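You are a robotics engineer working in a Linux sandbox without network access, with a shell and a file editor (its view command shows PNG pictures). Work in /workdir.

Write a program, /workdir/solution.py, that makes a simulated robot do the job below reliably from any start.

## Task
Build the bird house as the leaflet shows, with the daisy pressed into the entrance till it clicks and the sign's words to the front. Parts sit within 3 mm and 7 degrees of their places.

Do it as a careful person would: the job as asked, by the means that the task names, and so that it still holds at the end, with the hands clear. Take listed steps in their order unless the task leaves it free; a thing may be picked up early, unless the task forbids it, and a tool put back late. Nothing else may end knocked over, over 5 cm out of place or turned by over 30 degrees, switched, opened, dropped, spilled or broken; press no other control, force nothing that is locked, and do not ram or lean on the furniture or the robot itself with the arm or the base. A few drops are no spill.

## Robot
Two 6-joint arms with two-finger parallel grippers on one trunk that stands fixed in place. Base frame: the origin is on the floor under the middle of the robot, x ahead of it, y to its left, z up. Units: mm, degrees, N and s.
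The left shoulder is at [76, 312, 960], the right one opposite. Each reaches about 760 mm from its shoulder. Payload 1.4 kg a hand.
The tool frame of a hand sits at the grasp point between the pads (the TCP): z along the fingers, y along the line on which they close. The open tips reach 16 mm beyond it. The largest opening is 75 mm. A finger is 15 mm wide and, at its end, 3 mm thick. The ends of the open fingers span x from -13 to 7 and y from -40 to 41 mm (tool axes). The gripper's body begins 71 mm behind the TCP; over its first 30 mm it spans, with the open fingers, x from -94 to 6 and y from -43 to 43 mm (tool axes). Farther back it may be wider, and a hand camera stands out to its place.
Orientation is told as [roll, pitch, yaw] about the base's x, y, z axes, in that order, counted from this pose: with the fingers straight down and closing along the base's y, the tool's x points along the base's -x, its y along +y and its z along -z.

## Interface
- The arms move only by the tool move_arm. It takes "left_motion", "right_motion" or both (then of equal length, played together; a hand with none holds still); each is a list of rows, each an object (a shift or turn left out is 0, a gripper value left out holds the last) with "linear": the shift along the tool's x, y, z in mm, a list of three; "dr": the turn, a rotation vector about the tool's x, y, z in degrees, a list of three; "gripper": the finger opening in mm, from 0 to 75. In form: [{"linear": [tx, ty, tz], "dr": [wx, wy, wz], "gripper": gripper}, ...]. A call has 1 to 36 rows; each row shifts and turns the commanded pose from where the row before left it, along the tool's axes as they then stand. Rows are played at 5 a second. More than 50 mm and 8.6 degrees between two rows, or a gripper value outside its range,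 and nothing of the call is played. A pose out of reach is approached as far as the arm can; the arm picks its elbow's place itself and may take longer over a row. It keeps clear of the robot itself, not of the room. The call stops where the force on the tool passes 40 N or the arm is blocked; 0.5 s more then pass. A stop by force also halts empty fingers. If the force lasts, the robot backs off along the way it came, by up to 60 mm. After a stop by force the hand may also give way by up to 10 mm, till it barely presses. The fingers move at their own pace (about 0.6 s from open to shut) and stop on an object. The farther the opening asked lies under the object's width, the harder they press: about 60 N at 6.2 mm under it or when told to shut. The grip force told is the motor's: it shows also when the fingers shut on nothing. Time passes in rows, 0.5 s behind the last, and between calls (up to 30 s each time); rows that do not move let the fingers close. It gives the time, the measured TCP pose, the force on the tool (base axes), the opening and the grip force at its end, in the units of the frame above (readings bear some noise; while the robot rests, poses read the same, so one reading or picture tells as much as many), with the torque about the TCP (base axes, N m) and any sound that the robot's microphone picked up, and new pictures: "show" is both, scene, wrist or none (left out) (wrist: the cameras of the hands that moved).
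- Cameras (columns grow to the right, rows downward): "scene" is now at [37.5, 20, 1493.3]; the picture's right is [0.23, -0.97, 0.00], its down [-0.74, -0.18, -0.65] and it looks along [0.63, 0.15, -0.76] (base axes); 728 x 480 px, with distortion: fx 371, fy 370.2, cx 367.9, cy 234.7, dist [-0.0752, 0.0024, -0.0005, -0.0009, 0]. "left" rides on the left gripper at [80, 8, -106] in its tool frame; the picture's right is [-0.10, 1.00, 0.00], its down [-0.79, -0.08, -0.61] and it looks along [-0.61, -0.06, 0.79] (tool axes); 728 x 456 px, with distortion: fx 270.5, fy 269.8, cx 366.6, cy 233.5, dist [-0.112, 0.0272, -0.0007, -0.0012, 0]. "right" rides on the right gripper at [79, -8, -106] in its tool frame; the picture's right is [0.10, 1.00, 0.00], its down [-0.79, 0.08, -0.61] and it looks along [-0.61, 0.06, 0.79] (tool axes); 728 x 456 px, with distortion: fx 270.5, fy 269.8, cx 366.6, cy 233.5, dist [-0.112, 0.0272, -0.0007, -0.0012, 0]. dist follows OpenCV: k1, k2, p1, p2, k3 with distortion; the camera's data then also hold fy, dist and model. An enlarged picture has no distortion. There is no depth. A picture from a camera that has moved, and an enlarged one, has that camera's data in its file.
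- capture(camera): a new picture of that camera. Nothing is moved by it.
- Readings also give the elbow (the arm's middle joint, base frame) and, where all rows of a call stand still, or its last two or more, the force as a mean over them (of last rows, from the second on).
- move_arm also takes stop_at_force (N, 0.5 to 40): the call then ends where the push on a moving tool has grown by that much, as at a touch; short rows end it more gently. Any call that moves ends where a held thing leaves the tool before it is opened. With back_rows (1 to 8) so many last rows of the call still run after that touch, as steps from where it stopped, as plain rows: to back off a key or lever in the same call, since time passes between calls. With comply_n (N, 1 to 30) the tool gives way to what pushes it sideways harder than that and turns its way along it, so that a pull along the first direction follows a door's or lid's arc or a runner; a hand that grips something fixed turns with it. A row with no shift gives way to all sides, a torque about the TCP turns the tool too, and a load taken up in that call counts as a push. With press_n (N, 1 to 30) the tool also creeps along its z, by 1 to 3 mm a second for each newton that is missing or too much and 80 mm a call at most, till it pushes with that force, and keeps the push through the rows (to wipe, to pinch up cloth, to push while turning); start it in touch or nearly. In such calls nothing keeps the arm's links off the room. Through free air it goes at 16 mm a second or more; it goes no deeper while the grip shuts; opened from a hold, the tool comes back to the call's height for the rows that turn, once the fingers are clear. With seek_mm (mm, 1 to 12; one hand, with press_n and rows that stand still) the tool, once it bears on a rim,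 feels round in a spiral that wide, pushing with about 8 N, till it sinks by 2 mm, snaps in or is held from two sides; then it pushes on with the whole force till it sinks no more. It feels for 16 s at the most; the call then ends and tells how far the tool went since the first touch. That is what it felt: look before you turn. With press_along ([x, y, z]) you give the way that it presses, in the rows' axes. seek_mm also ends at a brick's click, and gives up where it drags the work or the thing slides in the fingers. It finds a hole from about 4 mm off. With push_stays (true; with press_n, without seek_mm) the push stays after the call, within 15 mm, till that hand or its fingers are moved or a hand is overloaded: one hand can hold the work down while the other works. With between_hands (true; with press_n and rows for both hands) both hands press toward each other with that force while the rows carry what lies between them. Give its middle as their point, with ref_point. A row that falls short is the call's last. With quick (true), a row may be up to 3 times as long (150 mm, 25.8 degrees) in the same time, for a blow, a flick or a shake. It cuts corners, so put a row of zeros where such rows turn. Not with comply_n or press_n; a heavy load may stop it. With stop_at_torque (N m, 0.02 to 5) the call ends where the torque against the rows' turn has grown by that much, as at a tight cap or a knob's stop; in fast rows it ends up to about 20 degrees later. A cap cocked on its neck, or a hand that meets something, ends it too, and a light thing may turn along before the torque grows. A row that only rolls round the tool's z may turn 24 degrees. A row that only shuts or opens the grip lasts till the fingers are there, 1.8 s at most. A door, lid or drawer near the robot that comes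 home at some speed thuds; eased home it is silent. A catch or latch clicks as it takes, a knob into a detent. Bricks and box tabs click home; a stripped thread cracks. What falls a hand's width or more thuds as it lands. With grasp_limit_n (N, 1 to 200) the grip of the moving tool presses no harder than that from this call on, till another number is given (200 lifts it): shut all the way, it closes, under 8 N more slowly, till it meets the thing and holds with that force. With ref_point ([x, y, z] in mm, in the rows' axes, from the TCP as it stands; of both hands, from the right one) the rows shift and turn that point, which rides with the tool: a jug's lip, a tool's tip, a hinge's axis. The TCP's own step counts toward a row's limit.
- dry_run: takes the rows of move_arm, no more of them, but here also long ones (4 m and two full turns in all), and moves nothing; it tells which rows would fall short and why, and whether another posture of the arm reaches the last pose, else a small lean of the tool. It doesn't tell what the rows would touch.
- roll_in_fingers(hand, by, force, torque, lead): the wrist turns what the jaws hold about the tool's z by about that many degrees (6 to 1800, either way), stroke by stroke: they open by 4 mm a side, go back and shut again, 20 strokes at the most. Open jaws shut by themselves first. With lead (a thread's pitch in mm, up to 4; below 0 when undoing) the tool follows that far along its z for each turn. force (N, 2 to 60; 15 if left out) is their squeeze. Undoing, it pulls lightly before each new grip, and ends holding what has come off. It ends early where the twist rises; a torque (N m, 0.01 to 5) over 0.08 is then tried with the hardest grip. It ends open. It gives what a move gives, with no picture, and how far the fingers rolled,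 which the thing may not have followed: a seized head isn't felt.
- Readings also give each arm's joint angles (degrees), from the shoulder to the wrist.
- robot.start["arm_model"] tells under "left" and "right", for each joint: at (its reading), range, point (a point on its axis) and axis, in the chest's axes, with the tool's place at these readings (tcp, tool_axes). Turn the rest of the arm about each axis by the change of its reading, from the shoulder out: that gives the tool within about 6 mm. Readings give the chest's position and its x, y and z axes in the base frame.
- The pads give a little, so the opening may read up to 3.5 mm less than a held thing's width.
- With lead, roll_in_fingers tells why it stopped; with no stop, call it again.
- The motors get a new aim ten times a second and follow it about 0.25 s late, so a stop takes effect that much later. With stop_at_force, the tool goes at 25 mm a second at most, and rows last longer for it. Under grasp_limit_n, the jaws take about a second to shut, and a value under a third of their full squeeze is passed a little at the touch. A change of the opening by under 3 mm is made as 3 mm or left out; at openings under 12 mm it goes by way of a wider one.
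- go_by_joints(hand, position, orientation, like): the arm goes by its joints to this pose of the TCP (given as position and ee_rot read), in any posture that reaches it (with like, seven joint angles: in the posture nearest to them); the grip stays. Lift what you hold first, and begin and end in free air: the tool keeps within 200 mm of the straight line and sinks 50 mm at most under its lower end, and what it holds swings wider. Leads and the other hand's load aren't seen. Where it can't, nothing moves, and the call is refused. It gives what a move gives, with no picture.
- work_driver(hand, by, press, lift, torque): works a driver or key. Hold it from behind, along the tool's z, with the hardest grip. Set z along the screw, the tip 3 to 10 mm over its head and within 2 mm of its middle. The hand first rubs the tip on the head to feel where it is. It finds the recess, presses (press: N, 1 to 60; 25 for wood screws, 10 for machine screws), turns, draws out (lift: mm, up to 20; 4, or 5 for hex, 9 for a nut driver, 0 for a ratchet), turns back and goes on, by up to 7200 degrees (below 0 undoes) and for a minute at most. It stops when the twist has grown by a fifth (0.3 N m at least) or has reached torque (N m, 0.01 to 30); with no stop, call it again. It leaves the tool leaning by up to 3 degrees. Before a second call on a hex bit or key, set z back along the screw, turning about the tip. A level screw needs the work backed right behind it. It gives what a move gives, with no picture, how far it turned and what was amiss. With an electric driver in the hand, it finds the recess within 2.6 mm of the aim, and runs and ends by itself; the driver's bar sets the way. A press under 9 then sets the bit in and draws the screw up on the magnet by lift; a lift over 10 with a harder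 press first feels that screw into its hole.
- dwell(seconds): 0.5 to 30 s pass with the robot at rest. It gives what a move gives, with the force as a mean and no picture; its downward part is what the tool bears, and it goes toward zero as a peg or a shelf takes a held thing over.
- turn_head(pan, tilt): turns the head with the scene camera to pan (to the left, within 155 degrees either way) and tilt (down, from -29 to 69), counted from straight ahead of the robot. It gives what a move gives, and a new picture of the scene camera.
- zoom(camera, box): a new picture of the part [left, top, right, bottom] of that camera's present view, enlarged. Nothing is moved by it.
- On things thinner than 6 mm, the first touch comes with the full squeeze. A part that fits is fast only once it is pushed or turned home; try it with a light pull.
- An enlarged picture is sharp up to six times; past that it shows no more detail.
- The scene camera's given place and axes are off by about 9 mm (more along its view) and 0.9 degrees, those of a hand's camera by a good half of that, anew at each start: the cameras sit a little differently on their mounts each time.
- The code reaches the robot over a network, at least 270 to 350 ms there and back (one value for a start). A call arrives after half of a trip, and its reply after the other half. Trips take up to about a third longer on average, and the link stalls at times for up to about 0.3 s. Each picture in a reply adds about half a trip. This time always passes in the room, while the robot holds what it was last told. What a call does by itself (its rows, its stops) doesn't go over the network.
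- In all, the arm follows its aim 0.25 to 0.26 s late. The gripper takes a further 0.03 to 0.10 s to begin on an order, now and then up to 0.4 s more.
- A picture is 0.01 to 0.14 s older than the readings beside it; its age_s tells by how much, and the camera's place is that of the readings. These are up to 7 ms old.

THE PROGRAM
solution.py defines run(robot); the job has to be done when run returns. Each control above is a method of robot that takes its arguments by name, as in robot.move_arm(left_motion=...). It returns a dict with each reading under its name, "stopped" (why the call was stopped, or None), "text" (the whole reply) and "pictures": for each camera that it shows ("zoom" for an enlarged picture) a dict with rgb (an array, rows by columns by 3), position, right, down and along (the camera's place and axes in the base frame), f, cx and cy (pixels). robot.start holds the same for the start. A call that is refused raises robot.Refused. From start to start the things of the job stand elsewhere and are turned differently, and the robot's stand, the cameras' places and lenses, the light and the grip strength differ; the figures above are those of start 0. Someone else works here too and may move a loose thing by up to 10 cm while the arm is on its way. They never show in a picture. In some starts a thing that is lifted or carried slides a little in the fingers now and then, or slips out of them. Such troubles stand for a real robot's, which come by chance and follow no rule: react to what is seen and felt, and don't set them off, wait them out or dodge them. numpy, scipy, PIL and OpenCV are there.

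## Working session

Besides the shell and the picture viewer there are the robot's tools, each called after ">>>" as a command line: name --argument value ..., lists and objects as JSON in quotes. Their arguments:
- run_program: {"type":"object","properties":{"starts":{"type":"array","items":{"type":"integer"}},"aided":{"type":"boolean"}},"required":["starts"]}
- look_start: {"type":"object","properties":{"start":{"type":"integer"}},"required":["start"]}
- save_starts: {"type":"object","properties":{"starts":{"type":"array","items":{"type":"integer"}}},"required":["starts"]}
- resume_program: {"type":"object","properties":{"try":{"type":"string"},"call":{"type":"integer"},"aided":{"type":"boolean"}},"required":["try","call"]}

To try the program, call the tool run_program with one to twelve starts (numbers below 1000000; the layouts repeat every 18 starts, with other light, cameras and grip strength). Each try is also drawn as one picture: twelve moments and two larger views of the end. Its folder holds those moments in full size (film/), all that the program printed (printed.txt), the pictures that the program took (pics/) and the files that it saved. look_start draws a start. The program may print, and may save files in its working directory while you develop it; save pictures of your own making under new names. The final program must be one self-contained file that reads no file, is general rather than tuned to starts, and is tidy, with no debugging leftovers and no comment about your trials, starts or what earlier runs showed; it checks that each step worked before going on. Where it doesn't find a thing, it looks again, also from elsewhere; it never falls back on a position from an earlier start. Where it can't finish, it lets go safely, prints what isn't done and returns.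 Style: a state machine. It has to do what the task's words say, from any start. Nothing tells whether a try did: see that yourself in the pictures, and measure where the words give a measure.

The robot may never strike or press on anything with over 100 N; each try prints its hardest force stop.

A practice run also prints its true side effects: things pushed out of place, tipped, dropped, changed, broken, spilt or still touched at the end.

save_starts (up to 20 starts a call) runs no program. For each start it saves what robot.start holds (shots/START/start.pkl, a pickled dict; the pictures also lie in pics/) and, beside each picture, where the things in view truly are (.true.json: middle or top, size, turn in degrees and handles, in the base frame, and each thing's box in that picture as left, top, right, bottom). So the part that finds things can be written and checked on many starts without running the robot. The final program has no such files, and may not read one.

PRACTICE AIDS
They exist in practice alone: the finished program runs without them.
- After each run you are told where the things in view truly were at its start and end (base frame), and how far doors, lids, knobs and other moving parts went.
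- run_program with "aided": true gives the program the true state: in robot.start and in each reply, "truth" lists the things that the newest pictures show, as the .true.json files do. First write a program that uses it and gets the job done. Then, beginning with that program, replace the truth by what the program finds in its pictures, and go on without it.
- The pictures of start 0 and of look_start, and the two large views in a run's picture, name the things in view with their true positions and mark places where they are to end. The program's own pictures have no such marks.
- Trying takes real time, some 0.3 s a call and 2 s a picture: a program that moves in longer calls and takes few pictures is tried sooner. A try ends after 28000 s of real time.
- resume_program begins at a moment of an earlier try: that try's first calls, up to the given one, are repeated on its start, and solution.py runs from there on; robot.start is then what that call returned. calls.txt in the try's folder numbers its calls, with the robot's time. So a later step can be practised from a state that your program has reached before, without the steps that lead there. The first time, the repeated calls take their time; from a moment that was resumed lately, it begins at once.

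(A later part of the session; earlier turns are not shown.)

```bash
cd /workdir; cat src/f_scene.py
```

```text
# ---------------------------------------------------------------- what stands where

MAP_STEP, MAP_LEVEL = 3.0, 753.0
MAP_CORNER = np.array([130.0, -720.0])
MAP = np.stack(np.meshgrid(np.arange(MAP_CORNER[0], 860, MAP_STEP), np.arange(MAP_CORNER[1], 720, MAP_STEP),
                           [MAP_LEVEL]), -1)[:, :, 0]
BASES = {"plate": PLATE, **BOARDS}
SURE = 0.47


def nearest_twin(kind, pose, wanted):
    return min((pose @ twin for twin in kind.twins), key=lambda twin: norm(rotvec(inv(twin) @ wanted)))


def seated(kind, slot, seat):
    middle = shift(kind.shape.middle)
    miss = offset(nearest_twin(kind, slot, seat) @ middle, seat @ middle)
    return norm(miss[:3]) < 2.7 and norm(miss[3:] * (1, 1, kind is not A_DAISY)) < 6.3


class Chart:
    """A view laid flat on the table, in which things are looked for by their colour and size."""

    def __init__(self, view):
        self.eye = view.pose[:3, 3]
        points = apply(inv(view.pose), MAP)
        pixels = view.pixels(points)
        self.shown = view.inside(pixels) & (points[..., 2] > 0.5 * norm(points))
        self.tones = np.log(view.sample(view.soft(0.8), pixels)) @ TONES
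        tones = self.tones[self.shown]
        self.table = np.median(tones[tones[:, 0] >= np.median(tones[:, 0])], 0)

    def likeness(self, colour):
        away = norm(self.tones[..., 1:] - self.table[1:] - colour) / (0.04 + 0.4 * norm(colour))
        return np.float32(np.exp(-away ** 2) * self.shown)

    def changes(self, other):
        return np.float32(np.clip(norm(cv2.GaussianBlur(self.tones - other.tones, (0, 0), 0.8)) / 0.05 - 1, 0, 1))

    def outlines(self, shape, pose):
        """The chart's polygons that a shape covers."""
        found = []
        for solid in shape.solids:
            rays = apply(pose, solid.edges()[:, 0]) - self.eye
            flat = self.eye[:2] + rays[:, :2] * ((MAP_LEVEL - self.eye[2]) / np.minimum(rays[:, 2:], -20))
            found.append(cv2.convexHull(np.float32((flat - MAP_CORNER) / MAP_STEP))[:, 0])
        return found

    def mask(self, things, size=MAP.shape[:2], corner=0):
        mask = np.zeros(size, np.float32)
        for shape, pose in things:
            for outline in self.outlines(shape, pose):
                cv2.fillConvexPoly(mask, np.int32((outline - corner) * 16), 1.0, shift=4)
        return mask

    def likely(self, likeness, shape, poses, places=4):
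        """Shifts each pose to where its shape covers most of the likeness. Gives the best ones, place by place."""
        found = []
        for pose in poses:
            points = np.concatenate(self.outlines(shape, pose))
            corner = np.floor(points.min(0)) - 5
            stamp = self.mask([(shape, pose)], np.int32(points.max(0) - corner + 6)[::-1], corner)
            rim = cv2.dilate(stamp, np.ones((7, 7))) - stamp
            scores = cv2.filter2D(likeness, -1, stamp / stamp.sum() - 0.7 * rim / rim.sum(), anchor=(0, 0),
                                  borderType=cv2.BORDER_CONSTANT)
            scale = MAP_STEP * (self.eye[2] - apply(pose, shape.middle)[2]) / (self.eye[2] - MAP_LEVEL)
            for _ in range(places):
                _, score, _, cell = cv2.minMaxLoc(scores)
                cv2.circle(scores, cell, 15, -1.0, -1)
                found.append((score, shift(*(cell - corner) * scale, 0) @ pose))
        groups = []
        for score, pose in sorted(found, key=lambda pair: -pair[0]):
            near = [g for g in groups if norm(apply(g[0], shape.middle) - apply(pose, shape.middle)) < 40]
            if near:
                near[0].append(pose)
            elif score > 0.08 and len(groups) < places:
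                groups.append([pose])
        return groups


class Part:
    """A part of the kit. Once built in, it has a step of the leaflet and a seat on the plate.

    A loose one has a pose, if that is known, and the shift out that frees it; last is where it was last seen.
    """

    def __init__(self, kind):
        self.kind, self.pose, self.step, self.seat = kind, None, None, None
        self.out, self.held, self.last = Z * RISE, False, None

    def lose(self, last):
        self.pose, self.step, self.out, self.held, self.last = None, None, Z * RISE, False, last


class Place:
    """Where a part can be put: a slot on a base, with the step of the leaflet that this does, if any."""

    def __init__(self, scene, base, slot, sink, step=None, guides=(), cost=0.0):
        self.base, self.slot, self.sink, self.step, self.guides, self.cost = base, slot, sink, step, guides, cost
        self.pose = scene.bases[base] @ slot
        self.out = self.pose[:3, 2] * (sink + HOVER) if sink else Z * RISE


class Scene:
    """The plate, the boards and the parts, as the head's camera shows them."""

    def __init__(self, link):
        self.link, self.bases, self.parts = link, {}, [Part(step.kind) for step in STEPS]
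        self.mounting, self.pans, self.view, self.chart = np.eye(4), [0, 18, -18], None, None
        self.origin = np.zeros(3)  # where the robot stands, in the frame of the head's camera

    @property
    def middle(self):
        return (self.bases["left"][:3, 3] + self.bases["right"][:3, 3]) / 2

    @property
    def scenery(self):
        return SCENERY, shift(*self.middle[:2], 0)

    @property
    def stand(self):
        return STAND, shift(self.origin)

    def built(self, step):
        return next((part for part in self.parts if part.step == step), None)

    def pose_of(self, part, plate=None):
        return part.pose if part.step is None else (self.bases["plate"] if plate is None else plate) @ part.seat

    def standing(self, *but):
        return [part for part in self.parts if part not in but and not part.held and self.pose_of(part) is not None]

    def cover(self, *but, plate=None):
        """What may hide things from a camera."""
        return ([(part.kind.shape, self.pose_of(part, plate)) for part in self.standing(*but)]
                + [(BASES[name], plate if name == "plate" and plate is not None else pose)
                   for name, pose in self.bases.items() if name not in but])

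    def obstacles(self, *but):
        return ([TABLE, self.stand, self.scenery]
                + [(BASES[name], pose) for name, pose in self.bases.items() if name not in but]
                + [(part.kind.solid, self.pose_of(part)) for part in self.standing(*but)])

    def house(self, *but):
        """The built-in parts as one shape on the plate."""
        return Shape([solid.moved(part.seat) for part in self.standing(*but) if part.step is not None
                      for solid in part.kind.shape.solids])

    def nearest_base(self, point):
        return min(self.bases, key=lambda name: BASES[name].distance(self.bases[name], [point])[0])

    def ground(self, point):
        """The height of the plate, board or table under a point."""
        return max([TABLE_TOP] + [pose[2, 3] for name, pose in self.bases.items()
                                  if BASES[name].solids[0].holds(apply(inv(pose), [point])[:, :2])[0]])

    def grounded(self, kind, pose, eye):
        """The pose, shifted along the line of sight till the part rests on what is under it."""
        points = apply(pose, kind.shape.points)
        lowest = points[:, 2].min()
        foot = points[points[:, 2] < lowest + 1].mean(0)
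        return shift((eye - foot) * (self.ground(foot) - lowest) / (eye - foot)[2]) @ pose

    def close_view(self, shape, pose, margin=10):
        view = self.link.enlarge("scene", self.view, apply(inv(self.view.pose) @ pose, shape.points), margin)
        view.pose = self.view.pose
        return view

    def survey(self):
        """Brings all places up to date; the arms have to be out of the way."""
        first, before = not self.bases, self.chart
        self.view = View(self.link.call("turn_head", pan=self.pans[0], tilt=52)["pictures"]["scene"])
        self.view.pose = self.view.pose @ self.mounting
        self.find_bases(Chart(self.view), 8.0 if first else 0.3)
        if first:
            self.level()
        self.chart = Chart(self.view)
        changes = None if before is None else self.chart.changes(before)
        for part in self.standing():
            if part.step is None and changes is not None:
                mask = self.chart.mask([(part.kind.solid, part.pose)])
                if (changes * mask).sum() > 0.1 * mask.sum():
                    self.confirm(part)
        self.find_in_holders()
        for part in self.missing():
            self.find_in_slot(part) or self.hunt(part, self.chart, changes, self.close_view)
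        self.inspect(changes)

    def missing(self):
        return [part for part in self.parts if self.pose_of(part) is None and not part.held]

    def inspect(self, changes):
        """Makes sure that the built-in parts are in their seats; one that shows elsewhere is loose again."""
        built = [part for part in self.standing() if part.step is not None]
        view = built and self.close_view(self.house(), self.bases["plate"], 12)
        for part in built:
            pose, step = self.pose_of(part), part.step
            seen = locate([view], part.kind.shape, pose, np.array(part.kind.wobble) * 2, None, self.cover(part), pose)
            if seen.support < 0.4 and seen.shown > 20:
                part.lose(pose)
                if not (self.find_in_slot(part) or self.hunt(part, self.chart, changes, self.close_view)):
                    part.step = step

    def find_bases(self, chart, height_spread):
        spread, bases = (8, 8, height_spread, height_spread / 6, height_spread / 6, 5), dict(self.bases)
        for name, shape in BASES.items():
            cover = [(part.kind.shape, self.pose_of(part)) for part in self.standing()] + [self.stand]
            for guesses in self.base_guesses(chart, name, bases):
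                view = self.close_view(shape, guesses[0], 20) if name == "plate" else self.view
                best = locate([view], shape, guesses, spread, across(view, guesses, 12, 1.5, 6, 1.5), cover)
                if best.support > SURE:
                    bases[name] = standing(*best.pose[:2, 3], guesses[0][2, 3], yaw_of(best.pose))
                    break
            else:
                self.pans.append(self.pans.pop(0))
                raise Trouble(f"the {name if name == 'plate' else name + ' board'} is not to be seen")
        self.bases = bases

    @staticmethod
    def base_guesses(chart, name, bases):
        if name in bases:
            yield [bases[name]]
        if name == "plate":
            poses = [standing(450, 0, PLATE_TOP, yaw) for yaw in range(0, 180, 6)]
            for group in chart.likely(chart.likeness(LAWN), PLATE, poses, 2):
                yield [group[0], group[0] @ turn(Z * 180)]
        else:
            side = 1 if name == "left" else -1
            likeness = chart.likeness(BROWN) * np.float32(side * (MAP[..., 1] - bases["plate"][1, 3]) > 0)
            poses = [standing(450, 300 * side, BOARD_TOP, yaw) for yaw in range(-120, -59, 3)]
            for group in chart.likely(likeness, BOARD, poses, 2):
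                yield group[:1]

    def level(self):
        """Corrects the camera's height and lean, so that the plate and the boards lie on the table."""
        names = list(self.bases)
        views = [self.close_view(BASES[name], self.bases[name]) for name in names]

        def tilted(v):
            return about(self.middle, nudge(np.r_[0, 0, v[:3], 0]))

        def moved(v, k):
            return self.bases[names[k]] @ standing(v[3 + 3 * k], v[4 + 3 * k], 0, v[5 + 3 * k])

        items = [(view, BASES[name], lambda v, k=k: tilted(v) @ moved(v, k), [self.stand])
                 for k, name in enumerate(names) for view in (self.view, views[k])]
        fit = Fit(items[::2], [10, 1, 1] + [10, 10, 2] * 3).refine((10, 7, 5, 3))
        fit.items = Fit(items, fit.spread).items
        fit.refine((5, 3, 2, 2))
        pose = inv(tilted(fit.value)) @ self.view.pose
        self.bases = {name: moved(fit.value, k) for k, name in enumerate(names)}
        self.mounting, self.view.pose = self.mounting @ inv(self.view.pose) @ pose, pose

    def sight(self, part, view, guesses, lean=0.5):
        return locate([view], part.kind.shape, guesses, (5, 5, lean + 0.5, lean, lean, 8),
                      across(view, guesses, 7, 1, 9, 3), self.cover(part))

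    def confirm(self, part):
        seen = self.sight(part, self.close_view(part.kind.shape, part.pose), part.pose)
        if seen.support > SURE:
            part.pose = seen.pose
        else:
            part.lose(part.pose)

    def home(self):
        """Where the plate is best built on: between the boards, facing the robot, within easy reach of both arms."""
        x, y = np.clip(self.origin[:2] + (430, 30), self.middle[:2] - (85, 28), self.middle[:2] + (85, 28))
        return standing(x, y, PLATE_TOP, -90)

    def astray(self):
        """How far the plate is from home, in multiples of what does not matter."""
        return np.abs(offset(self.home(), self.bases["plate"]) / (12, 12, 9, 9, 9, 6)).max()

    def way_home(self):
        """The plate's poses on its way home; it makes wide turns midway between the boards."""
        plate, home, (x, y, _) = self.bases["plate"], self.home(), self.middle
        swing, path = wrap(yaw_of(home) - yaw_of(plate)), [plate]

        def slide(place):
            way = (place - path[-1][:3, 3]) * (1, 1, 0)
            path.extend([shift(way * share) @ path[-1] for share in np.linspace(0, 1, 1 + round(norm(way) / 12))[1:]])

        if abs(swing) > 30:
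            slide(np.array([np.clip(home[0, 3], x - 50, x + 40), y, 0]))
        path += [path[-1] @ turn(Z * swing * share) for share in np.linspace(0, 1, 1 + round(abs(swing) / 5))[1:]]
        slide(home[:3, 3])
        return path

    def open_steps(self):
        return [step for step in range(len(STEPS)) if self.built(step) is None]

    def slot(self, step):
        kind, slot, guides = STEPS[step]
        return Place(self, "plate", slot, kind.sink, step, guides)

    def holders(self, kind, *but):
        """The places in those of a kind's holders that hold no part."""
        places = [Place(self, side, shift(place), size[2] if kind.sink > 50 else kind.sink)
                  for side in BOARDS for other, place, size in HOLDERS[side] if other is kind]
        return [place for place in places if self.vacant(place, *but)]

    def vacant(self, place, *but):
        return all(norm((place.pose - self.pose_of(part))[:3, 3]) > 10 for part in self.standing(*but))

    def sockets(self, part, goal):
        """Where a part can be stood up on its way to its goal: holders, and the open slots of its kind."""
        kind = part.kind
        slots = [self.slot(step) for step in self.open_steps() if STEPS[step].kind is kind]
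        slots = [slot for slot in slots if kind is A_BIRD or not slot.guides and slot.step != goal.step]
        return [Place(self, place.base, place.slot @ turn(Z * yaw), place.sink, None, place.guides, 2)
                for place in self.holders(kind, part) + slots if self.vacant(place, part)
                for yaw in range(0, 360 // len(kind.twins), 45 if kind is A_BIRD else 180)]

    def rests(self, part):
        """Where a part can be laid down on the boards, well clear of everything."""
        kind, places = part.kind, []
        for side, rest, yaw in itertools.product(BOARDS, kind.rests, range(0, 360, 45)):
            if kind in (A_POST, A_BIRD) and rest[2, 2] > 0.9:
                continue
            slots = [standing(x, y, 0, yaw) @ rest for x in range(-105, 106, 35) for y in range(-105, 106, 35)]
            poses = self.bases[side] @ np.array(slots)
            balls = placed(kind.balls, poses)
            inside = (np.abs(placed(kind.balls, slots)[..., :2]) < (135, 145)).all((1, 2))
            balls[..., 2] = BOARD_TOP + 10
            gaps = Room([(shape, pose) for shape, pose in self.obstacles(part) if shape is not BOARDS[side]]
                        + [(hull(*BOARDS[side].solids[1:]), self.bases[side])]).gap(balls) * inside
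            merit = np.minimum(gaps, 20) - 0.03 * norm(poses[:, :2, 3] - self.bases["plate"][:2, 3])
            if gaps[merit.argmax()] > 8:
                places.append(Place(self, side, slots[merit.argmax()], 0, cost=4))
        return places

    def find_in_holders(self):
        guessed = []
        for part in self.missing():
            for place in self.holders(part.kind)[:1]:
                part.pose = place.pose
                guessed.append(part)
        for part in guessed:
            guesses = [part.pose @ turn(Z * yaw) for yaw in ((0, 90, 180, 270) if part.kind is A_BIRD else (0,))]
            best = self.sight(part, self.close_view(part.kind.shape, part.pose), guesses)
            part.pose = best.pose if best.support > SURE else None

    def find_in_slot(self, part):
        """Looks for a part in the open slot at which it was last seen. Tells whether it is there, seated or not."""
        kind = part.kind
        for place in map(self.slot, self.open_steps() if part.last is not None else ()):
            if STEPS[place.step].kind is kind and norm((place.pose - part.last)[:3, 3]) < 25:
                guesses = [place.pose @ nudge((0, 0, height, x, y, 0)) for height in {0, min(kind.sink, 11), kind.sink}
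                           for x, y in grid((12, 12), (12, 12))]
                view = self.close_view(kind.shape, place.pose, 14)
                seen = locate([view], kind.shape, place.pose, np.array(kind.wobble) * 2, None, self.cover(part))
                if seen.support < 0.6:
                    seen = self.sight(part, view, guesses, 6)
                if seen.support > SURE:
                    self.settle(part, place, inv(self.bases["plate"]) @ seen.pose)
                    return True
        return False

    def settle(self, part, place, seat):
        """Notes where a part stands on the base of a place: built in, if that is how it sits."""
        part.pose, part.out = self.bases[place.base] @ seat, place.out
        if place.step is not None and seated(part.kind, place.slot, seat):
            part.step, part.seat = place.step, seat

    def hunt(self, part, chart, changes, close_view):
        """Looks for a part everywhere, in all the ways in which it can lie. Tells whether it is found."""
        kind = part.kind
        side = "left" if any(holder[0] is kind for holder in HOLDERS["left"]) else "right"
        near = self.bases[side][:2, 3] if part.last is None else part.last[:2, 3]
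        poses = [standing(*near, MAP_LEVEL, yaw) @ rest for rest in kind.rests
                 for yaw in range(0, 360 // len(kind.twins) if abs(rest[2, 2]) > 0.9 else 360, 15)]
        free = 1 - chart.mask([(p.kind.solid, self.pose_of(p)) for p in self.standing()] + [self.scenery])
        free *= np.abs(MAP[..., 1] - self.middle[1]) < 580
        likeness = chart.likeness(kind.colour) * free
        for likeness in ([] if changes is None else [(likeness + 0.3 * free) * changes]) + [likeness]:
            for group in chart.likely(likeness, kind.patch, poses):
                guesses = [self.grounded(kind, pose, chart.eye) for pose in group[:48]]
                view = close_view(kind.shape, guesses[0], 14)
                best = self.sight(part, view, guesses, 0.3)
                best = better(self.sight(part, view, self.grounded(kind, best.pose, chart.eye), 0.3),
                              self.sight(part, view, guesses, 4))
                if best.support > SURE:
                    part.pose = best.pose
                    return True
        return False
```

```bash
cd /workdir; cat src/g_hand.py
```

```text
# ---------------------------------------------------------------- what a hand can do

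# Where the attempts to enter a place aim, in shares of the slack.
ASIDES = np.array([(0, 0)] * 6 + [(0, 1), (0, -1), (1, 0), (-1, 0), (0, 0)] * 3)
# The ways of the aim onto a rim, round on it and into the place.
TOUCHING, SINKING = np.outer((1.5, 0.2, -1.2, -2.6), Z), np.outer((-4, -5.5), Z)
RUBBING = np.array([apply(turn(Z * 45 * k), (r, 0, -2.8)) for k, r in enumerate([*np.linspace(1.5, 3.5, 16), 2, 0])])
# Where a hand takes its bearings from: its swing, tilt and height.
PLATE_LOOKS = [(0, 12, 185), (-35, 8, 160), (35, 18, 150), (0, 35, 170), (-15, 15, 200), (20, 25, 190)]
BOARD_LOOKS = [(-70, 10, 190), (70, 10, 190), (-45, 15, 200), (45, 15, 200)]


class Hand(Arm):
    """An arm at work.

    While it holds a part, hold is that part's pose in the tool's frame. While it works close to things, refuge is a
    pose in free air that it can go straight back to, and idle is the lag that it has when it touches nothing.
    """

    def __init__(self, link, name, scene):
        super().__init__(link, name)
        self.scene, self.other = scene, None
        self.part = self.hold = self.first_hold = self.taken_by = self.held_gap = self.refuge = None
        self.idle, self.setbacks = np.eye(4), 0
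        self.parking = self.chain.solve(tool_pose((195, 525 * self.side, 1020), 55 * self.side, 5))[0]

    @property
    def parked(self):
        return self.forward(self.parking)[0][0]

    def present_grasp(self):
        return Grasp(inv(self.hold), self.taken_by.width)

    def balls(self, opening=None):
        balls = hand_balls(max(self.gap, opening or 0))
        return np.concatenate([balls, placed(self.part.kind.balls, self.hold)[0]]) if self.part else balls

    def room(self, *but):
        other = self.other
        near = norm(other.pose[:3, 3] - other.parked[:3, 3]) > 60
        return Room(self.scene.obstacles(*but), arm_balls(other, other.joints, other.balls())[0] if near else None)

    def way_to(self, *goals, opening=None, margin=14.0):
        """Poses through free air to the first of the goals that the hand can reach; or None."""
        room, balls = self.room(), self.balls(opening)
        return next(filter(None, (route(self, goal, room, balls, margin) for goal in goals)), None)

    def travel(self, *goals, opening=None):
        poses = self.way_to(*goals, opening=opening) or self.way_to(*goals, opening=opening, margin=7.0)
        if poses is None:
            raise Trouble(f"the {self.name} arm finds no clear way")
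        self.fly(*poses, opening=opening)

    def fly(self, *poses, **options):
        self.refuge = None
        done = self.go(*poses, **options)
        if norm(self.lag[:3, 3]) > 7 or norm(rotvec(self.lag)) > 2:
            self.aim = self.read
        self.idle = self.lag
        self.check_grip()
        if not done:
            raise Trouble(f"the {self.name} arm was stopped on its way")

    def park(self):
        if norm(self.pose[:3, 3] - self.parked[:3, 3]) > 40:
            if self.scene.bases:
                self.travel(self.parked)
            else:
                self.fly(self.parked)

    def ease(self):
        """Takes all push off the hand."""
        self.play([between(self.aim, self.read @ self.idle, share) for share in (0.25, 0.5, 0.75, 1)])

    def back_off(self):
        """Gets out into free air, with the part that the hand still holds."""
        if self.refuge is not None:
            self.ease()
            if not self.part and self.held_gap and self.gap < self.held_gap + 3:
                self.grip(min(75, self.gap + 10))
            self.fly(self.refuge, speed=8, lag=self.idle)
        if self.scene.bases and self.way_to(self.parked, margin=7.0) is None:
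            self.fly(*self.forward(self.chain.raised(self.joints, 6, 2)[None])[0], speed=10, stop_at_force=15)

    def view(self, points=None, margin=12):
        """A picture of the hand's camera, placed in the base frame and enlarged to hold the points."""
        pose = self.pose
        view = self.picture(None if points is None else apply(inv(pose), points), margin)
        view.pose = pose @ self.mount
        return view

    def in_view(self, *but, plate=None):
        """What may hide things from the hand's camera."""
        held = [(hand.part.kind.shape, hand.pose @ hand.hold) for hand in (self, self.other)
                if hand.part and hand.part not in but]
        return self.cover(self.pose) + self.other.cover(self.other.pose) + held + self.scene.cover(*but, plate=plate)

    def take_bearings(self):
        """Learns the arm's errors from looks at the plate and at the board on its side."""
        good = 0
        for name, looks, enough in (("plate", PLATE_LOOKS, 3), (self.name, BOARD_LOOKS, 5)):
            for look in looks:
                if good < enough:
                    good += self.take_bearing(name, *look, not good)
            if not good:
                raise Trouble(f"the {self.name} hand's camera does not find the plate")

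    def take_bearing(self, name, swing, tilt, height, first):
        base = self.scene.bases[name]
        away = base[:3, 3] - self.shoulder
        yaw = np.degrees(np.arctan2(away[1], away[0])) + swing * self.side
        reach = apply(standing(*away, yaw), (-60 - 2 * tilt, 0, 0)) * (1, 1, 0)
        place = self.shoulder * (1, 1, 0) + unit(reach) * min(norm(reach), 420 + 2 * tilt)
        poses = self.way_to(*[tool_pose(place + Z * (PLATE_TOP + height + up), yaw, tilt) for up in (0, 40, -20)],
                            margin=35 if first else 22)
        if poses is None:
            return False
        self.fly(*poses)
        if first and not self.calibrate():
            return False
        doubt = 1.0 if first else 0.5
        view = self.view(apply(base, BASES[name].points), 45 * doubt)
        seen = locate_widely(view, BASES[name], base, doubt, self.in_view(name))
        if seen.support > 0.6:
            self.learn(base @ inv(seen.pose) @ self.pose, 1 if name == "plate" else 2)
        return seen.support > 0.6

    # ------------------------------------------------------------ seeing things from close by

    def sight_base(self, views, name, pose, cover=()):
        """The pose of a board or the plate, from its own edges or else from what is built on it.

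        Gives the supposed pose if next to nothing of it is in view, and None if the views tell against it.
        """
        def fit(shape, *own):
            hiding = [*cover, *self.in_view(*own, plate=pose if name == "plate" else None)]
            near = locate(views, shape, pose, (5, 5, 3, 0.7, 0.7, 2), across(views[0], pose, 12, 1, 4, 1), hiding)
            if near.support > 0.65 or near.shown < 12:
                return near
            return better(near, locate_widely(views[0], shape, pose, 0.7, hiding))

        seen = fit(BASES[name], name)
        built = [part for part in self.scene.standing() if part.step is not None]
        if name == "plate" and built and (seen.support < 0.7 or seen.shown < 25):
            house = fit(self.scene.house(), *built)
            seen = house if house.shown > 12 and (house.support > 0.5 or seen.shown < 25) else seen
        return pose if seen.shown < 12 else seen.pose if seen.support > 0.5 else None

    def take_note(self, name, base):
        """Learns from a base that has been sighted about where it is known to be. Gives its pose thereafter."""
        known, before = self.scene.bases[name], self.pose
        miss = np.abs(offset(known, base)) / ((10, 10, 10, 3, 3, 3) if name == "plate" else (30, 30, 15, 3, 3, 3))
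        if base is not known and miss.max() < 1:
            self.learn(known @ inv(base) @ before, 1.5 if name == "plate" else 3)
            base = self.pose @ inv(before) @ base
        return base

    def find(self, part, pose):
        """The pose of a standing or lying part, or None; what it rests on or beside helps to tell its height."""
        shape, scene = part.kind.shape, self.scene
        name = scene.nearest_base(apply(pose, shape.middle))
        base = self.sight_base([self.view()], name, scene.bases[name])
        anchored = base is not None and base is not scene.bases[name]
        if anchored:
            base = self.take_note(name, base)
            pose = base @ inv(scene.bases[name]) @ pose
        view = self.view(apply(pose, shape.points), 30)
        cover = self.in_view(part, plate=base if name == "plate" else None)
        seen = better(*[locate([view], shape, pose, (reach / 3, reach / 3, 1.2 if anchored else 3, 1, 1, 3),
                               across(view, pose, reach, 0.7, 6, 2), cover)
                        for reach in ((2, 12) if anchored else (10, 20))])
        return seen.pose if seen.support > SURE else None

    def sight_held(self, views):
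        """Finds where the part sits in the fingers: near where it was taken, unless it has clearly slid down."""
        kind, hand, cover = self.part.kind, self.pose, self.in_view(self.part)
        before, lean, depth = self.first_hold, 4 if kind.rolls else 0.8, 0.7 if self.taken_by.width < 8 else 2.5
        sight = apply(before, kind.mouth).mean(0) - self.mount[:3, 3]
        axes = hand @ turn(Y * np.degrees(np.arctan2(sight[0], sight[2])))
        seen = better(*[locate(order, kind.shape, hand @ before, (1 + reach / 3, 0.7, depth, lean, lean, lean),
                               ((reach, 0.3), (1, 0.25), None, None, None, None), cover, axes)
                        for order, reach in ((views, 1.5), (views[::-1], 6))], 0.04)
        if seen.support < 0.75:
            down = -unit(hand[2, :3] * (1, 0, 1))
            guesses = [hand @ shift(0, 0, 8) @ turn(Y * tilt) @ shift(down * slide - 8 * Z) @ before @ turn(Z * roll)
                       for slide in range(0, 36, 7) for tilt in (-24, -12, 0, 12, 24)
                       for roll in ((-16, -8, 0, 8, 16) if kind is A_DAISY else (0,))]
            slid = locate(views, kind.shape, guesses, (4, 0.7, 2 * depth, lean, 4, lean),
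                          ((5, 0.5), None, None, None, (6, 1.5), None), cover, axes)
            if better(seen, slid) is slid:
                seen, self.first_hold = slid, inv(hand) @ slid.pose
        if seen.support < SURE:
            raise Trouble(f"the {kind.name} is not to be seen in the fingers")
        self.hold = inv(hand) @ seen.pose
        change = offset(inv(before), inv(self.first_hold))
        if norm(change[:3]) > 7 or norm(change[3:]) > (18 if kind.rolls else 7):
            raise Trouble(f"the {kind.name} has slid in the fingers")

    def sight_place(self, plan, base):
        """Looks at the held part and at its place. Gives the base's pose and the part's goal, as seen from here."""
        kind, scene, place = self.part.kind, self.scene, plan.goal
        mouths = np.r_[apply(self.pose @ self.hold, kind.mouth),
                       apply(base @ place.slot @ shift(0, 0, place.sink), kind.mouth)]
        views = [self.view(), self.view((mouths[:, None] + 22 * np.r_[np.eye(3), -np.eye(3)]).reshape(-1, 3))]
        self.sight_held(views)
        base = self.sight_base(views, place.base, base)
        if base is None:
            raise Trouble("the plate or board is not where it was")
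        strays = []
        for guide in map(scene.built, place.guides):
            pose = base @ guide.seat
            seen = locate(views, guide.kind.shape, pose, guide.kind.wobble, None, self.in_view(guide, plate=base), pose)
            if seen.support > 0.5:
                guide.seat = inv(base) @ seen.pose
            slot = STEPS[guide.step].slot
            strays.append(nearest_twin(guide.kind, guide.seat, slot) @ inv(slot))
        goal = place.slot
        if len(strays) == 1:
            goal = strays[0] @ goal
        elif strays:
            ends = apply(goal @ shift(0, 0, place.sink), kind.mouth)
            a, b = (apply(stray, end) for stray, end in zip(strays, ends))
            swing = np.degrees(np.cross(unit(ends[1] - ends[0]), unit(b - a))[2])
            goal = shift((a + b) / 2 - ends.mean(0)) @ about(ends.mean(0), turn(Z * swing)) @ goal
        return base, nearest_twin(kind, base @ goal, plan.place.part)

    def sight_seat(self, part, plan):
        """Looks how a part that has been let go sits. Gives its pose on its base; or None."""
        place, kind = plan.goal, part.kind
        known = self.scene.bases[place.base]
        views = [self.view(), self.view(apply(plan.place.part, kind.shape.points))]
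        base = self.sight_base(views, place.base, known, [(kind.shape, plan.place.part)])
        base = known if base is None else base
        pose = base @ inv(known) @ plan.place.part
        seen = locate(views, kind.shape, pose, np.array(kind.wobble) * 2,
                      ((2, 0.5), (2, 0.5), (12, 1), None, None, (9, 3) if kind.rolls else None),
                      self.in_view(part, plate=base if place.base == "plate" else None), pose)
        return inv(base) @ seen.pose if seen.support > SURE else None

    def step_back(self):
        """Moves to where the hand's camera has another view of what is before it."""
        self.travel(*[shift(back) @ self.pose for back in backs(self.pose, 35)[::-1]])

    def look_around(self):
        """Looks for the missing parts from above."""
        for reach, heading in ((300, 0), (420, -30), (460, -55), (440, 0)):
            heading *= self.side
            place = apply(standing(*self.shoulder[:2], 0, heading), (reach, 0, 1030))
            if self.scene.missing() and (poses := self.way_to(tool_pose(place, heading, 15))):
                self.fly(*poses)
                chart = Chart(self.view())
                for part in self.scene.missing():
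                    self.scene.hunt(part, chart, None, lambda shape, pose, _: self.view(apply(pose, shape.points), 30))

    # ------------------------------------------------------------ taking and letting go

    def grasp(self, part, grasp, way):
        """Shuts the fingers on a part."""
        self.travel(shift(way.back) @ way.part @ grasp.hand, opening=opening_for(grasp, PICK_PLAY))
        pose = self.find(part, way.part)
        if pose is None:
            self.step_back()
            pose = self.find(part, way.part)
            if pose is None:
                if part.step is None:
                    part.lose(part.pose)
                raise Trouble(f"the {part.kind.name} is not where it was")
            self.travel(shift(way.back) @ pose @ grasp.hand)
        hand = pose @ grasp.hand
        self.refuge = shift(way.back) @ hand
        self.go(*[shift(way.back * share) @ hand for share in (0.7, 0.35)], speed=12)
        self.go(hand, speed=8, lag=between(np.eye(4), self.lag, 0.7))
        self.settle(hand)
        self.idle = self.lag
        if grasp.low:
            self.go(shift(0, 0, -4) @ hand, speed=3, lag=self.idle)
        self.grip(0)
        self.hold = self.first_hold = nudge(offset(self.pose, hand) * (1, 0, 1, 0, 1, 0)) @ inv(grasp.hand)
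        self.taken_by, self.held_gap, self.setbacks = grasp, self.gap, 0
        if abs(self.gap - grasp.width + 1.6) > 3.2 or self.gap < 1.5:
            raise Trouble(f"the fingers missed the {part.kind.name}")

    def take(self, part, plan):
        self.grasp(part, plan.grasp, plan.pick)
        self.part, part.held, hand = part, True, self.pose
        self.fly(shift(part.out / 2) @ hand, shift(part.out) @ hand, speed=9, lag=self.lag)

    def check_grip(self):
        if self.part and self.gap < max(1.0, self.held_gap - 8):
            part, self.part = self.part, None
            part.lose(self.pose)
            raise Trouble(f"the {part.kind.name} has slipped from the fingers")

    def put_down(self):
        """Lowers the held part onto the nearest bare piece of board or table and lets it go there."""
        kind, hand, room = self.part.kind, self.pose, self.room()
        lowest = apply(hand @ self.hold, kind.solid.points)[:, 2].min()
        spots = sorted(grid((300, 30), (300, 30), None), key=norm)
        goals = [shift(spot + Z * (self.scene.ground(hand[:3, 3] + spot) + 9 - lowest)) @ hand for spot in spots]
        self.travel(*itertools.compress(goals, room.gap(placed(self.balls(75), goals)) > 8))
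        self.go(shift(0, 0, -12) @ self.pose, speed=5, lag=self.idle)
        self.let_go(self.present_grasp(), Way(0, self.pose @ self.hold, Z * 60))

    def let_go(self, grasp, way):
        """Opens the fingers and draws them away from the part."""
        self.grip(opening_for(grasp, PLACE_PLAY))
        if self.part:
            self.part.lose(way.part)
            self.part = None
        hand = self.pose
        self.fly(*[shift(way.back * share) @ hand for share in (0.3, 0.6, 1)], speed=10, lag=self.idle)

    # ------------------------------------------------------------ putting parts in

    def carry(self, plan):
        """Brings the held part before its place. Gives the base's pose as the hand's camera shows it."""
        place, out = plan.goal, plan.goal.out
        rim = apply(plan.place.part @ shift(0, 0, place.sink - 12), self.part.kind.mouth)
        stands = [shift(out + unit(out) * more) @ plan.place.part @ inv(self.hold) for more in (27, 12, 0)]
        self.travel(*[stand for stand in stands[:2] if self.sees(stand, rim).any()], stands[2])
        base = self.take_note(place.base, self.sight_place(plan, self.scene.bases[place.base])[0])
        self.refuge = self.pose
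        return base

    def height(self, goal):
        """How far the held part is from its goal, along the way in."""
        return (inv(goal) @ self.pose @ self.hold)[2, 3]

    def lead(self, goal, shifts):
        """Takes the aim, row by row, to where the held part is so shifted from a goal. Gives its height then."""
        self.play([read @ self.idle for read in self.reads_for([goal @ shift(s) @ inv(self.hold) for s in shifts])])
        self.check_grip()
        return self.height(goal)

    def hover(self, goal, height):
        """Brings the held part to a height over its goal, always from above, so that the arm lags alike.

        Tells whether it hangs free there.
        """
        now, hand = self.height(goal), self.pose
        rise = [shift(goal[:3, 2] * (height + 12 - now)) @ hand] if now < height + 8 else []
        self.go(*rise, goal @ shift(0, 0, height + 10) @ inv(self.hold), speed=9, lag=self.idle)
        now = self.lead(goal, np.outer(np.add(height, (6, 3, 1, 0)), Z))
        self.refuge = shift(goal[:3, 2] * 18) @ self.pose
        if now > height + 1.8 and self.lead(goal, np.outer(np.add(height, (-1.7, -3.4)), Z)) > now - 1.0:
            return False
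        self.idle = self.lag
        return True

    def felt(self, goal, sink, touches):
        """Moves a goal to the height at which the held part has touched its rim.

        It moves by turns along the way in and along the line of sight, about which a picture tells least.
        """
        if not touches:
            return goal
        heights = sorted((inv(goal) @ touch @ self.hold)[2, 3] for touch in touches[-3:])
        excess = heights[len(heights) // 2] - sink
        way = axis = goal[:3, 2]
        if len(touches) % 2 == 0 and abs(excess) < 4.5:
            sight = unit(apply(self.pose @ self.hold, self.part.kind.mouth).mean(0) - (self.pose @ self.mount)[:3, 3])
            way = axis + 20 * (sight @ axis) * sight
        return shift(way * excess / (way @ axis)) @ goal

    def enter(self, plan, base):
        """Tries till the held part has entered its place. Gives its goal."""
        kind, sink, touches = self.part.kind, plan.goal.sink, []
        seen = nearest_twin(kind, base @ plan.goal.slot, plan.place.part)
        for attempt, aside in enumerate(ASIDES):
            if not self.hover(self.felt(seen, sink, touches), sink + (10 if attempt == 0 else 3.5)):
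                touches.append(self.pose)
                continue
            base, seen = self.sight_place(plan, base)
            goal = self.felt(seen, sink, touches)
            miss = np.abs(apply(inv(goal) @ self.pose @ self.hold, kind.mouth) - kind.mouth)[:, :2]
            if (miss > kind.slack + 1.3).any() or not 0.5 < self.height(goal) - sink < 7:
                continue
            aim = goal @ shift(*aside * kind.slack, sink)
            if self.lead(aim, TOUCHING) < -0.6 and self.lead(aim, SINKING) < -3.1:
                return goal
            touches.append(self.pose)
            if self.lead(aim, np.r_[RUBBING, SINKING]) < min(-3.1, (inv(aim) @ touches[-1] @ self.hold)[2, 3] - 1.5):
                return goal
        raise Trouble(f"the {kind.name} does not go in")

    def push_home(self, goal, sink):
        """Lowers a part that has entered its place, presses it down and takes the push off it again."""
        axis, entered, start, force = goal[:3, 2], self.pose, self.height(goal), 0
        while force < 12 and (height := self.height(goal)) > -8:
            stride = np.clip(height + 1, 3, 6 if height > start - 4 else 12)
            self.go(*[shift(axis * (height - start - stride * share)) @ entered for share in (0.5, 1)], speed=6,
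                    lag=self.idle @ self.strain(-axis * force))
            self.check_grip()
            if height - self.height(goal) < min(stride / 2, 2):
                if self.height(goal) < 5 and force:
                    break
                force += 4
        home = -7 < self.height(goal) < 0.45 * sink
        self.go(shift(axis * 2) @ self.pose, speed=6, lag=self.idle)
        if not home:
            raise Trouble(f"the {self.part.kind.name} sticks on its way in")

    def press_home(self, goal):
        """Presses the held part till it clicks, while the other hand holds the work down and against the push."""
        axis, helper = goal[:3, 2], self.other
        home, rest = self.reads_for([goal @ shift(0, 0, 1) @ inv(self.hold)])[0] @ self.idle, helper.aim

        def press(force, weight=14):
            aims = {self: home @ self.strain(-axis * force), helper: rest @ helper.strain(axis * 0.7 * force - Z * weight)}
            rows = {f"{hand.name}_motion": hand.motion([between(hand.aim, aim, k / 4) for k in (1, 2, 3, 4, 4, 4)])
                    for hand, aim in aims.items()}
            reply = self.link.call("move_arm", **rows)
            for hand, aim in aims.items():
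                hand.aim = aim if reply["stopped"] is None else hand.read
            return reply

        clicked = False
        for force in range(0, 37, 3):
            reply = press(force)
            clicked = re.search(r"heard:.*(snap|click)", reply["text"])
            if clicked or reply["stopped"] or self.height(goal) < -12:
                break
        for share in (0.7, 0.35, 0):
            if not reply["stopped"]:
                reply = press(force * share, 14 if share else 8)
        helper.ease()
        if not clicked:
            raise Trouble(f"the {self.part.kind.name} does not click")

    def lay_down(self, plan, base):
        """Lowers the held part onto a flat top."""
        for height in (12, -1.5):
            goal = nearest_twin(self.part.kind, base @ plan.goal.slot, plan.place.part)
            self.go(shift(0, 0, height) @ goal @ inv(self.hold), speed=6, lag=self.idle)
            if height > 0:
                self.idle = self.lag
                base, _ = self.sight_place(plan, base)
        self.ease()

    # ------------------------------------------------------------ moving the plate

    def stroke(self, handle, path):
        """How the hand gets the plate farthest along a path by a built-in part: cost, grasp, way and plate poses."""
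        scene, plate = self.scene, path[0]
        usable, best = usable_grasps(self, handle.kind)[:8], None
        fixed = self.room("plate", *[part for part in scene.parts if part.step is not None])
        for twin in handle.kind.twins:
            found = ways(self, handle.kind, usable, scene.pose_of(handle), Z * 5, self.room(handle), PICK_PLAY, [twin])
            for grasp, way in found.items():
                hands = np.array(path) @ inv(plate) @ way.part @ grasp.hand
                joints, slack = self.solve(np.r_[hands, shift(backs(hands[0])[1]) @ hands])
                fine = (slack > 7) & (fixed.gap(arm_balls(self, joints, hand_balls(40))) > 8)
                length = np.argmin(np.r_[fine.reshape(2, -1).all(0), False])
                cost = grasp.cost + way.cost - length
                if length > 1 and (best is None or cost < best[0]):
                    best = cost, grasp, way, path[:length]
        return best

    def shove(self, handle, grasp, way, path):
        """Takes the plate along a path by a built-in part."""
        self.grasp(handle, grasp, way)
        grip, self.refuge = inv(path[0]) @ self.pose, None
        self.go(*[shift(0, 0, -2) @ plate @ grip for plate in path[1:]], speed=10, lag=self.idle, stop_at_force=20)
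        for last in (False, False, False, True):
            guess = self.pose @ inv(grip)
            view = self.view()
            seen = locate([view], PLATE, guess, (6, 6, 2, 1, 1, 6), across(view, guess, 14, 1, 14, 1.5),
                          self.in_view("plate", plate=guess))
            if seen.support < SURE:
                self.ease()
                break
            plate = self.scene.bases["plate"] = standing(*seen.pose[:2, 3], PLATE_TOP, yaw_of(seen.pose))
            further = path[-1] @ inv(plate) @ self.pose
            if last or (np.abs(offset(plate, path[-1])) < (4, 4, 9, 9, 9, 2.5)).all() or self.solve([further])[1][0] < 2:
                upright = seen.pose @ inv(path[0]) @ way.part @ grasp.hand
                self.go(upright, speed=6, lag=self.idle)
                self.settle(upright, 1.5)
                self.idle = self.lag
                break
            self.go(further, speed=6, lag=self.lag)
        self.let_go(grasp, way._replace(back=backs(self.pose)[1]))
```

```bash
cd /workdir; cat src/h_job.py; cat dev/probe.py; cat mk.sh
```

```text
# ---------------------------------------------------------------- the job

PATIENCE = 24  # surveys and setbacks in a row that bring the house no further
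GRACE = 6  # so many more serve to put a held part away


class Job:
    """The state machine: each state is a method that gives the next one."""

    def __init__(self, robot):
        self.link = Link(robot)
        self.scene = Scene(self.link)
        self.hands = [Hand(self.link, name, self.scene) for name in ("left", "right")]
        for hand, other in zip(self.hands, self.hands[::-1]):
            hand.other = other
        self.unready = list(self.hands)
        self.part = self.plan = self.steadying = self.base = None
        self.fruitless, self.fewest_open, self.leeway = 0, len(STEPS), 1.0

    def run(self, state):
        while state:
            try:
                state = state()
            except Trouble as trouble:
                print(f"Setback: {trouble}.")
                self.fruitless += 1
                state = self.recover if self.fruitless < PATIENCE + GRACE else self.give_up

    @property
    def holder(self):
        return next((hand for hand in self.hands if hand.part), None)

    def survey(self):
        self.fruitless, self.plan = self.fruitless + 1, None
        if self.fruitless > PATIENCE + (GRACE if self.holder else 0):
            return self.give_up
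        for hand in self.hands:
            hand.park()
        self.scene.survey()
        return self.take_bearings if self.unready else self.choose

    def take_bearings(self):
        self.unready[0].take_bearings()
        self.unready.pop(0).park()
        self.scene.origin = np.mean([hand.errors[12:15] for hand in self.hands], 0)
        return self.take_bearings if self.unready else self.survey

    def choose(self):
        """Picks the next step of the leaflet, the part for it and the way to get it there."""
        scene, steps = self.scene, self.scene.open_steps()
        if not steps:
            return self.finish
        if len(steps) < self.fewest_open:
            self.fruitless, self.fewest_open = 0, len(steps)
        kind, held = STEPS[steps[0]].kind, self.holder and [self.holder.part]
        if held and (held[0].kind is not kind or self.holder.setbacks > 2 or self.fruitless > PATIENCE):
            return self.stow
        can_shove = scene.astray() > 1 and not held and len(steps) < len(STEPS)
        if can_shove and steps[0] <= 4 and scene.astray() > self.leeway:
            return self.turn_plate
        goal = scene.slot(steps[0])
        if len(steps) == len(STEPS):
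            goal = min(map(scene.slot, (2, 3)), key=lambda place: norm(place.pose[:3, 3] - self.hands[0].shoulder))
        parts = held or sorted((part for part in scene.standing() if part.kind is kind and part.step is None),
                               key=lambda part: norm(part.pose[:3, 3] - scene.bases["plate"][:3, 3]))
        if not parts:
            return self.search
        for planner in (self.plan_direct, self.plan_by_socket, self.plan_by_rest):
            for self.part in parts:
                self.plan = planner(self.part, goal)
                if self.plan:
                    return self.steady if held else self.pick
            if can_shove:
                return self.turn_plate
        if held:
            return self.stow
        raise Trouble(f"the {kind.name} cannot be brought to its place")

    def search(self):
        """Looks with the hands' cameras for parts that the head's camera does not show."""
        for hand in self.hands:
            hand.look_around()
            hand.park()
        return self.survey

    def stow(self):
        """Gets rid of a held part that cannot go to its place now."""
        hand = self.holder
        self.part, room = hand.part, hand.room()
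        stops = self.scene.rests(self.part) + (self.scene.holders(self.part.kind) if hand.setbacks < 5 else [])
        self.plan = min((direct_plan([hand], self.part, stop, room) for stop in stops), key=cost_of, default=None)
        if self.plan and hand.setbacks < 7:
            return self.carry
        hand.put_down()
        return self.survey

    def plan_direct(self, part, goal):
        hands = sorted(self.hands, key=lambda hand: norm(hand.shoulder - part.pose[:3, 3]))
        if part.kind is not A_DAISY:
            return direct_plan(hands, part, goal, hands[0].room(part))
        gable = self.scene.built(goal.guides[0])
        for hand in hands:
            helper = hand.other
            found = ways(helper, gable.kind, STEADYING, self.scene.pose_of(gable), Z, helper.room(gable), PICK_PLAY)
            for grasp in sorted(found, key=lambda grasp: grasp.cost + found[grasp].cost)[:3]:
                balls = arm_balls(helper, helper.solve([found[grasp].part @ grasp.hand])[0], hand_balls(12))[0]
                if plan := direct_plan([hand], part, goal, Room(self.scene.obstacles(part), balls)):
                    self.steadying = gable, grasp, found[grasp]
                    return plan
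        return None

    def plan_by_socket(self, part, goal):
        return detour_plan(self.hands, part, goal, self.scene.sockets(part, goal), self.hands[0].room(part))

    def plan_by_rest(self, part, goal):
        stops = self.scene.sockets(part, goal) + self.scene.rests(part)
        return detour_plan(self.hands, part, goal, stops, self.hands[0].room(part))

    @property
    def two_handed(self):
        return self.part.kind is A_DAISY and self.plan.goal.step is not None

    def turn_plate(self):
        scene = self.scene
        if scene.astray() < 4:
            self.leeway += 0.4
        strokes = [(stroke, hand, handle) for handle in map(scene.built, range(8)) if handle
                   for hand in self.hands if (stroke := hand.stroke(handle, scene.way_home()))]
        if not strokes:
            raise Trouble("the plate cannot be turned")
        stroke, hand, handle = min(strokes, key=lambda option: option[0][0])
        hand.shove(handle, *stroke[1:])
        return self.survey

    def pick(self):
        self.plan.arm.take(self.part, self.plan)
        return self.steady

    def steady(self):
        """The other hand takes hold of the gable into which the daisy is pressed."""
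        if self.two_handed:
            self.plan.arm.other.grasp(*self.steadying)
        return self.carry

    def carry(self):
        self.base = self.plan.arm.carry(self.plan)
        return self.insert

    def insert(self):
        hand = self.plan.arm
        if not self.plan.goal.sink:
            hand.lay_down(self.plan, self.base)
        elif self.two_handed:
            hand.press_home(hand.enter(self.plan, self.base))
        else:
            hand.push_home(hand.enter(self.plan, self.base), self.plan.goal.sink)
        return self.release

    def release(self):
        self.plan.arm.let_go(self.plan.grasp, self.plan.place)
        if self.two_handed:
            self.plan.arm.other.let_go(*self.steadying[1:])
        return self.check

    def check(self):
        """Looks, from a second place if need be, whether the part sits as it should."""
        hand, part, goal = self.plan.arm, self.part, self.plan.goal
        seat = hand.sight_seat(part, self.plan)
        if seat is None or not seated(part.kind, goal.slot, seat):
            hand.step_back()
            seat = hand.sight_seat(part, self.plan)
        if seat is None:
            raise Trouble(f"the {part.kind.name} is not to be seen in its place")
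        self.scene.settle(part, goal, seat)
        if part.step != goal.step:
            raise Trouble(f"the {part.kind.name} does not sit right")
        return self.survey

    def recover(self):
        if self.holder:
            self.holder.setbacks += 1
            self.holder.taken_by.cost += 1.0
        elif self.plan:
            self.plan.grasp.cost += 1.5
        for hand in sorted(self.hands, key=lambda hand: not hand.part):
            hand.back_off()
        return self.survey

    def finish(self):
        print("The bird house is built.")

    def give_up(self):
        for hand in self.hands:
            for action in (hand.back_off, hand.park, *[hand.put_down, hand.park] * bool(hand.part)):
                try:
                    action()
                except Trouble as trouble:
                    print(f"While letting go: {trouble}.")
        print("Not done:", ", ".join(STEPS[step].kind.name for step in self.scene.open_steps()))


def run(robot):
    job = Job(robot)
    job.run(job.survey)


import pickle, base64, io, os, zlib
KN={'corner post':A_POST,'side wall':A_WALL,'plain gable':A_GABLE,'entrance gable':AN_ENTRANCE,'daisy ring':A_DAISY,'garden sign':A_SIGN,'picket fence':A_FENCE,'pitched roof':A_ROOF,'wooden bird':A_BIRD}
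NAMES={id(k.shape):k.name for k in KN.values()};NAMES.update({id(v):k for k,v in BASES.items()})
_locate=locate
_vis=open('vision.txt','w')
def locate(views,shape,pose,spread,span=None,cover=(),axes=None):
    s=_locate(views,shape,pose,spread,span,cover,axes);pose=min(np.reshape(pose,(-1,4,4)),key=lambda p:norm(offset(p,s.pose)))
    _vis.write(f"{SPY._n} {NAMES.get(id(shape),'house')} sup={s.support:.2f} n={s.shown:.0f} d={offset(pose,s.pose)} at={s.pose[:3,3].round(1)} yaw={yaw_of(s.pose):.1f} up={s.pose[2,2]:.2f}\n");_vis.flush()
    LOG.append((SPY._n,NAMES.get(id(shape),'house'),[(getattr(v,'call',None),v.pose) for v in views],pose,s.pose,s.support,axes))
    return s
_vinit=View.__init__
def _vi(self,picture): _vinit(self,picture);self.call=SPY._n
View.__init__=_vi
def note(*a): SPY._f.write('# '+' '.join(map(str,a))+'\n');SPY._f.flush()
_play=Arm.play
PLAYS=[]
def _p(s,*a,**k):
    r=_play(s,*a,**k);PLAYS.append((SPY._n,s.name,s.aim,s.read,s.joints,s.force,np.array(s.reading('ft_torque'))));return r
Arm.play=_p
def report(sc):
    print('bases',{k:(v[:2,3].round(1).tolist(),round(float(yaw_of(v)),1)) for k,v in sc.bases.items()})
    for p in sc.parts:
        T=sc.pose_of(p)
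        print('  ',p.kind.name,p.step,None if T is None else (apply(T,p.kind.shape.middle).round(1),round(float(yaw_of(T)),1),round(float(np.degrees(np.arccos(min(1,T[2,2])))),1)))

class _Pk(pickle.Pickler):
    def persistent_id(s,o):
        if isinstance(o,Kind): return 'K'+o.name
        if isinstance(o,Link): return 'L'
        if isinstance(o,type) and globals().get(o.__name__) is o: return 'T'+o.__name__
        if isinstance(o,np.ndarray) and o.size>20000: return 'N'
class _Un(pickle.Unpickler):
    def persistent_load(s,i):
        return {'K':lambda:[k for k in KN.values() if k.name==i[1:]][0],'L':lambda:s.link,'T':lambda:globals()[i[1:]],'N':lambda:None}[i[0]]()
def save_state(job,name):
    b=io.BytesIO();_Pk(b).dump(job);STATES[SPY._n,name]=zlib.compress(b.getvalue())
STATES={};RESUME=None
def resumed(robot):
    name,blob=RESUME;u=_Un(io.BytesIO(zlib.decompress(base64.b64decode(blob))));u.link=Link(robot);job=u.load();job.scene.chart=None
    if 'left_position' not in u.link.latest: u.link.call('dwell',seconds=0.5)
    return job,getattr(job,name)
def _wrap(name):
    f=getattr(Job,name)
    def g(s):
        note(name,s.part and s.part.kind.name,s.plan and s.plan.goal.step,*([f'{s.plan.arm.name[0].upper()}{s.plan.grasp.width:.0f}/{s.plan.grasp.tilt}'] if s.plan else []));save_state(s,name);return f(s)
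    g.__name__=name;setattr(Job,name,g)
for _n,_f in list(vars(Job).items()):
    if callable(_f) and _f.__code__.co_argcount==1 and _n!='run': _wrap(_n)
_sp=Hand.sight_place
def _sight_place(s,plan,base):
    b,g=_sp(s,plan,base);P=s.pose@s.hold;k=s.part.kind
    note('  mouth',(apply(inv(g)@P,k.mouth)-k.mouth-(0,0,plan.goal.sink)).round(1).tolist(),'rot',rotvec(inv(g)@P).round(1),'lag',offset(s.read,s.aim).round(1)[:3]);return b,g
Hand.sight_place=_sight_place
_ld=Hand.lead
def _lead(s,goal,c):
    r=_ld(s,goal,c)
    if c[-1][2]<0: note('  rub' if len(c)>9 else '  lead',round(c[-1][2],1),'->',offset(goal,s.pose@s.hold).round(1))
    return r
Hand.lead=_lead
_fl=Hand.felt
def _felt(s,goal,sink,touches):
    g=_fl(s,goal,sink,touches)
    if touches: note('  felt',str(offset(goal,g)[:3].round(1).tolist()).replace(' ',''))
    return g
Hand.felt=_felt
_ph=Hand.push_home
def _push(s,goal,*a):
    try: _ph(s,goal,*a)
    finally: note('  push_home',offset(goal,s.pose@s.hold).round(1))
Hand.push_home=_push
_ss=Hand.sight_seat
def _seat(s,part,plan):
    r=_ss(s,part,plan);note('  seat',r is not None and (seated(part.kind,plan.goal.slot,r),offset(nearest_twin(part.kind,plan.goal.slot,r),r).round(1)));return r
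Hand.sight_seat=_seat
_print=print
def print(*a,**k):
    _print(*a,**k)
    if a and str(a[0]).startswith('Setback'): note(*a);_print('   at call',SPY._n)
def run(robot):
    if RESUME: job,state=resumed(robot);job.run(state)
    else: job=Job(robot);job.run(job.survey)
PATIENCE=12
#!/bin/bash
# dev build: [-r run call] [experiment files]   (-r embeds the job's state at that call, for resume_program)
cd /workdir; : > /tmp/resume.py
if [ "$1" = -r ]; then python - $2 $3 > /tmp/resume.py <<'P'
import sys,pickle,base64
S=pickle.load(open(f'runs/{sys.argv[1]}/states.pkl','rb'))[0];k=[k for k in S if k[0]==int(sys.argv[2])][0]
print(f'CALL0={k[0]}\nRESUME=({k[1]!r},{base64.b64encode(S[k])!r})');print(k,file=sys.stderr)
P
shift 3; fi
cat src/*.py dev/probe.py /tmp/resume.py "$@" dev/spy.py > solution.py; python -m py_compile solution.py
```

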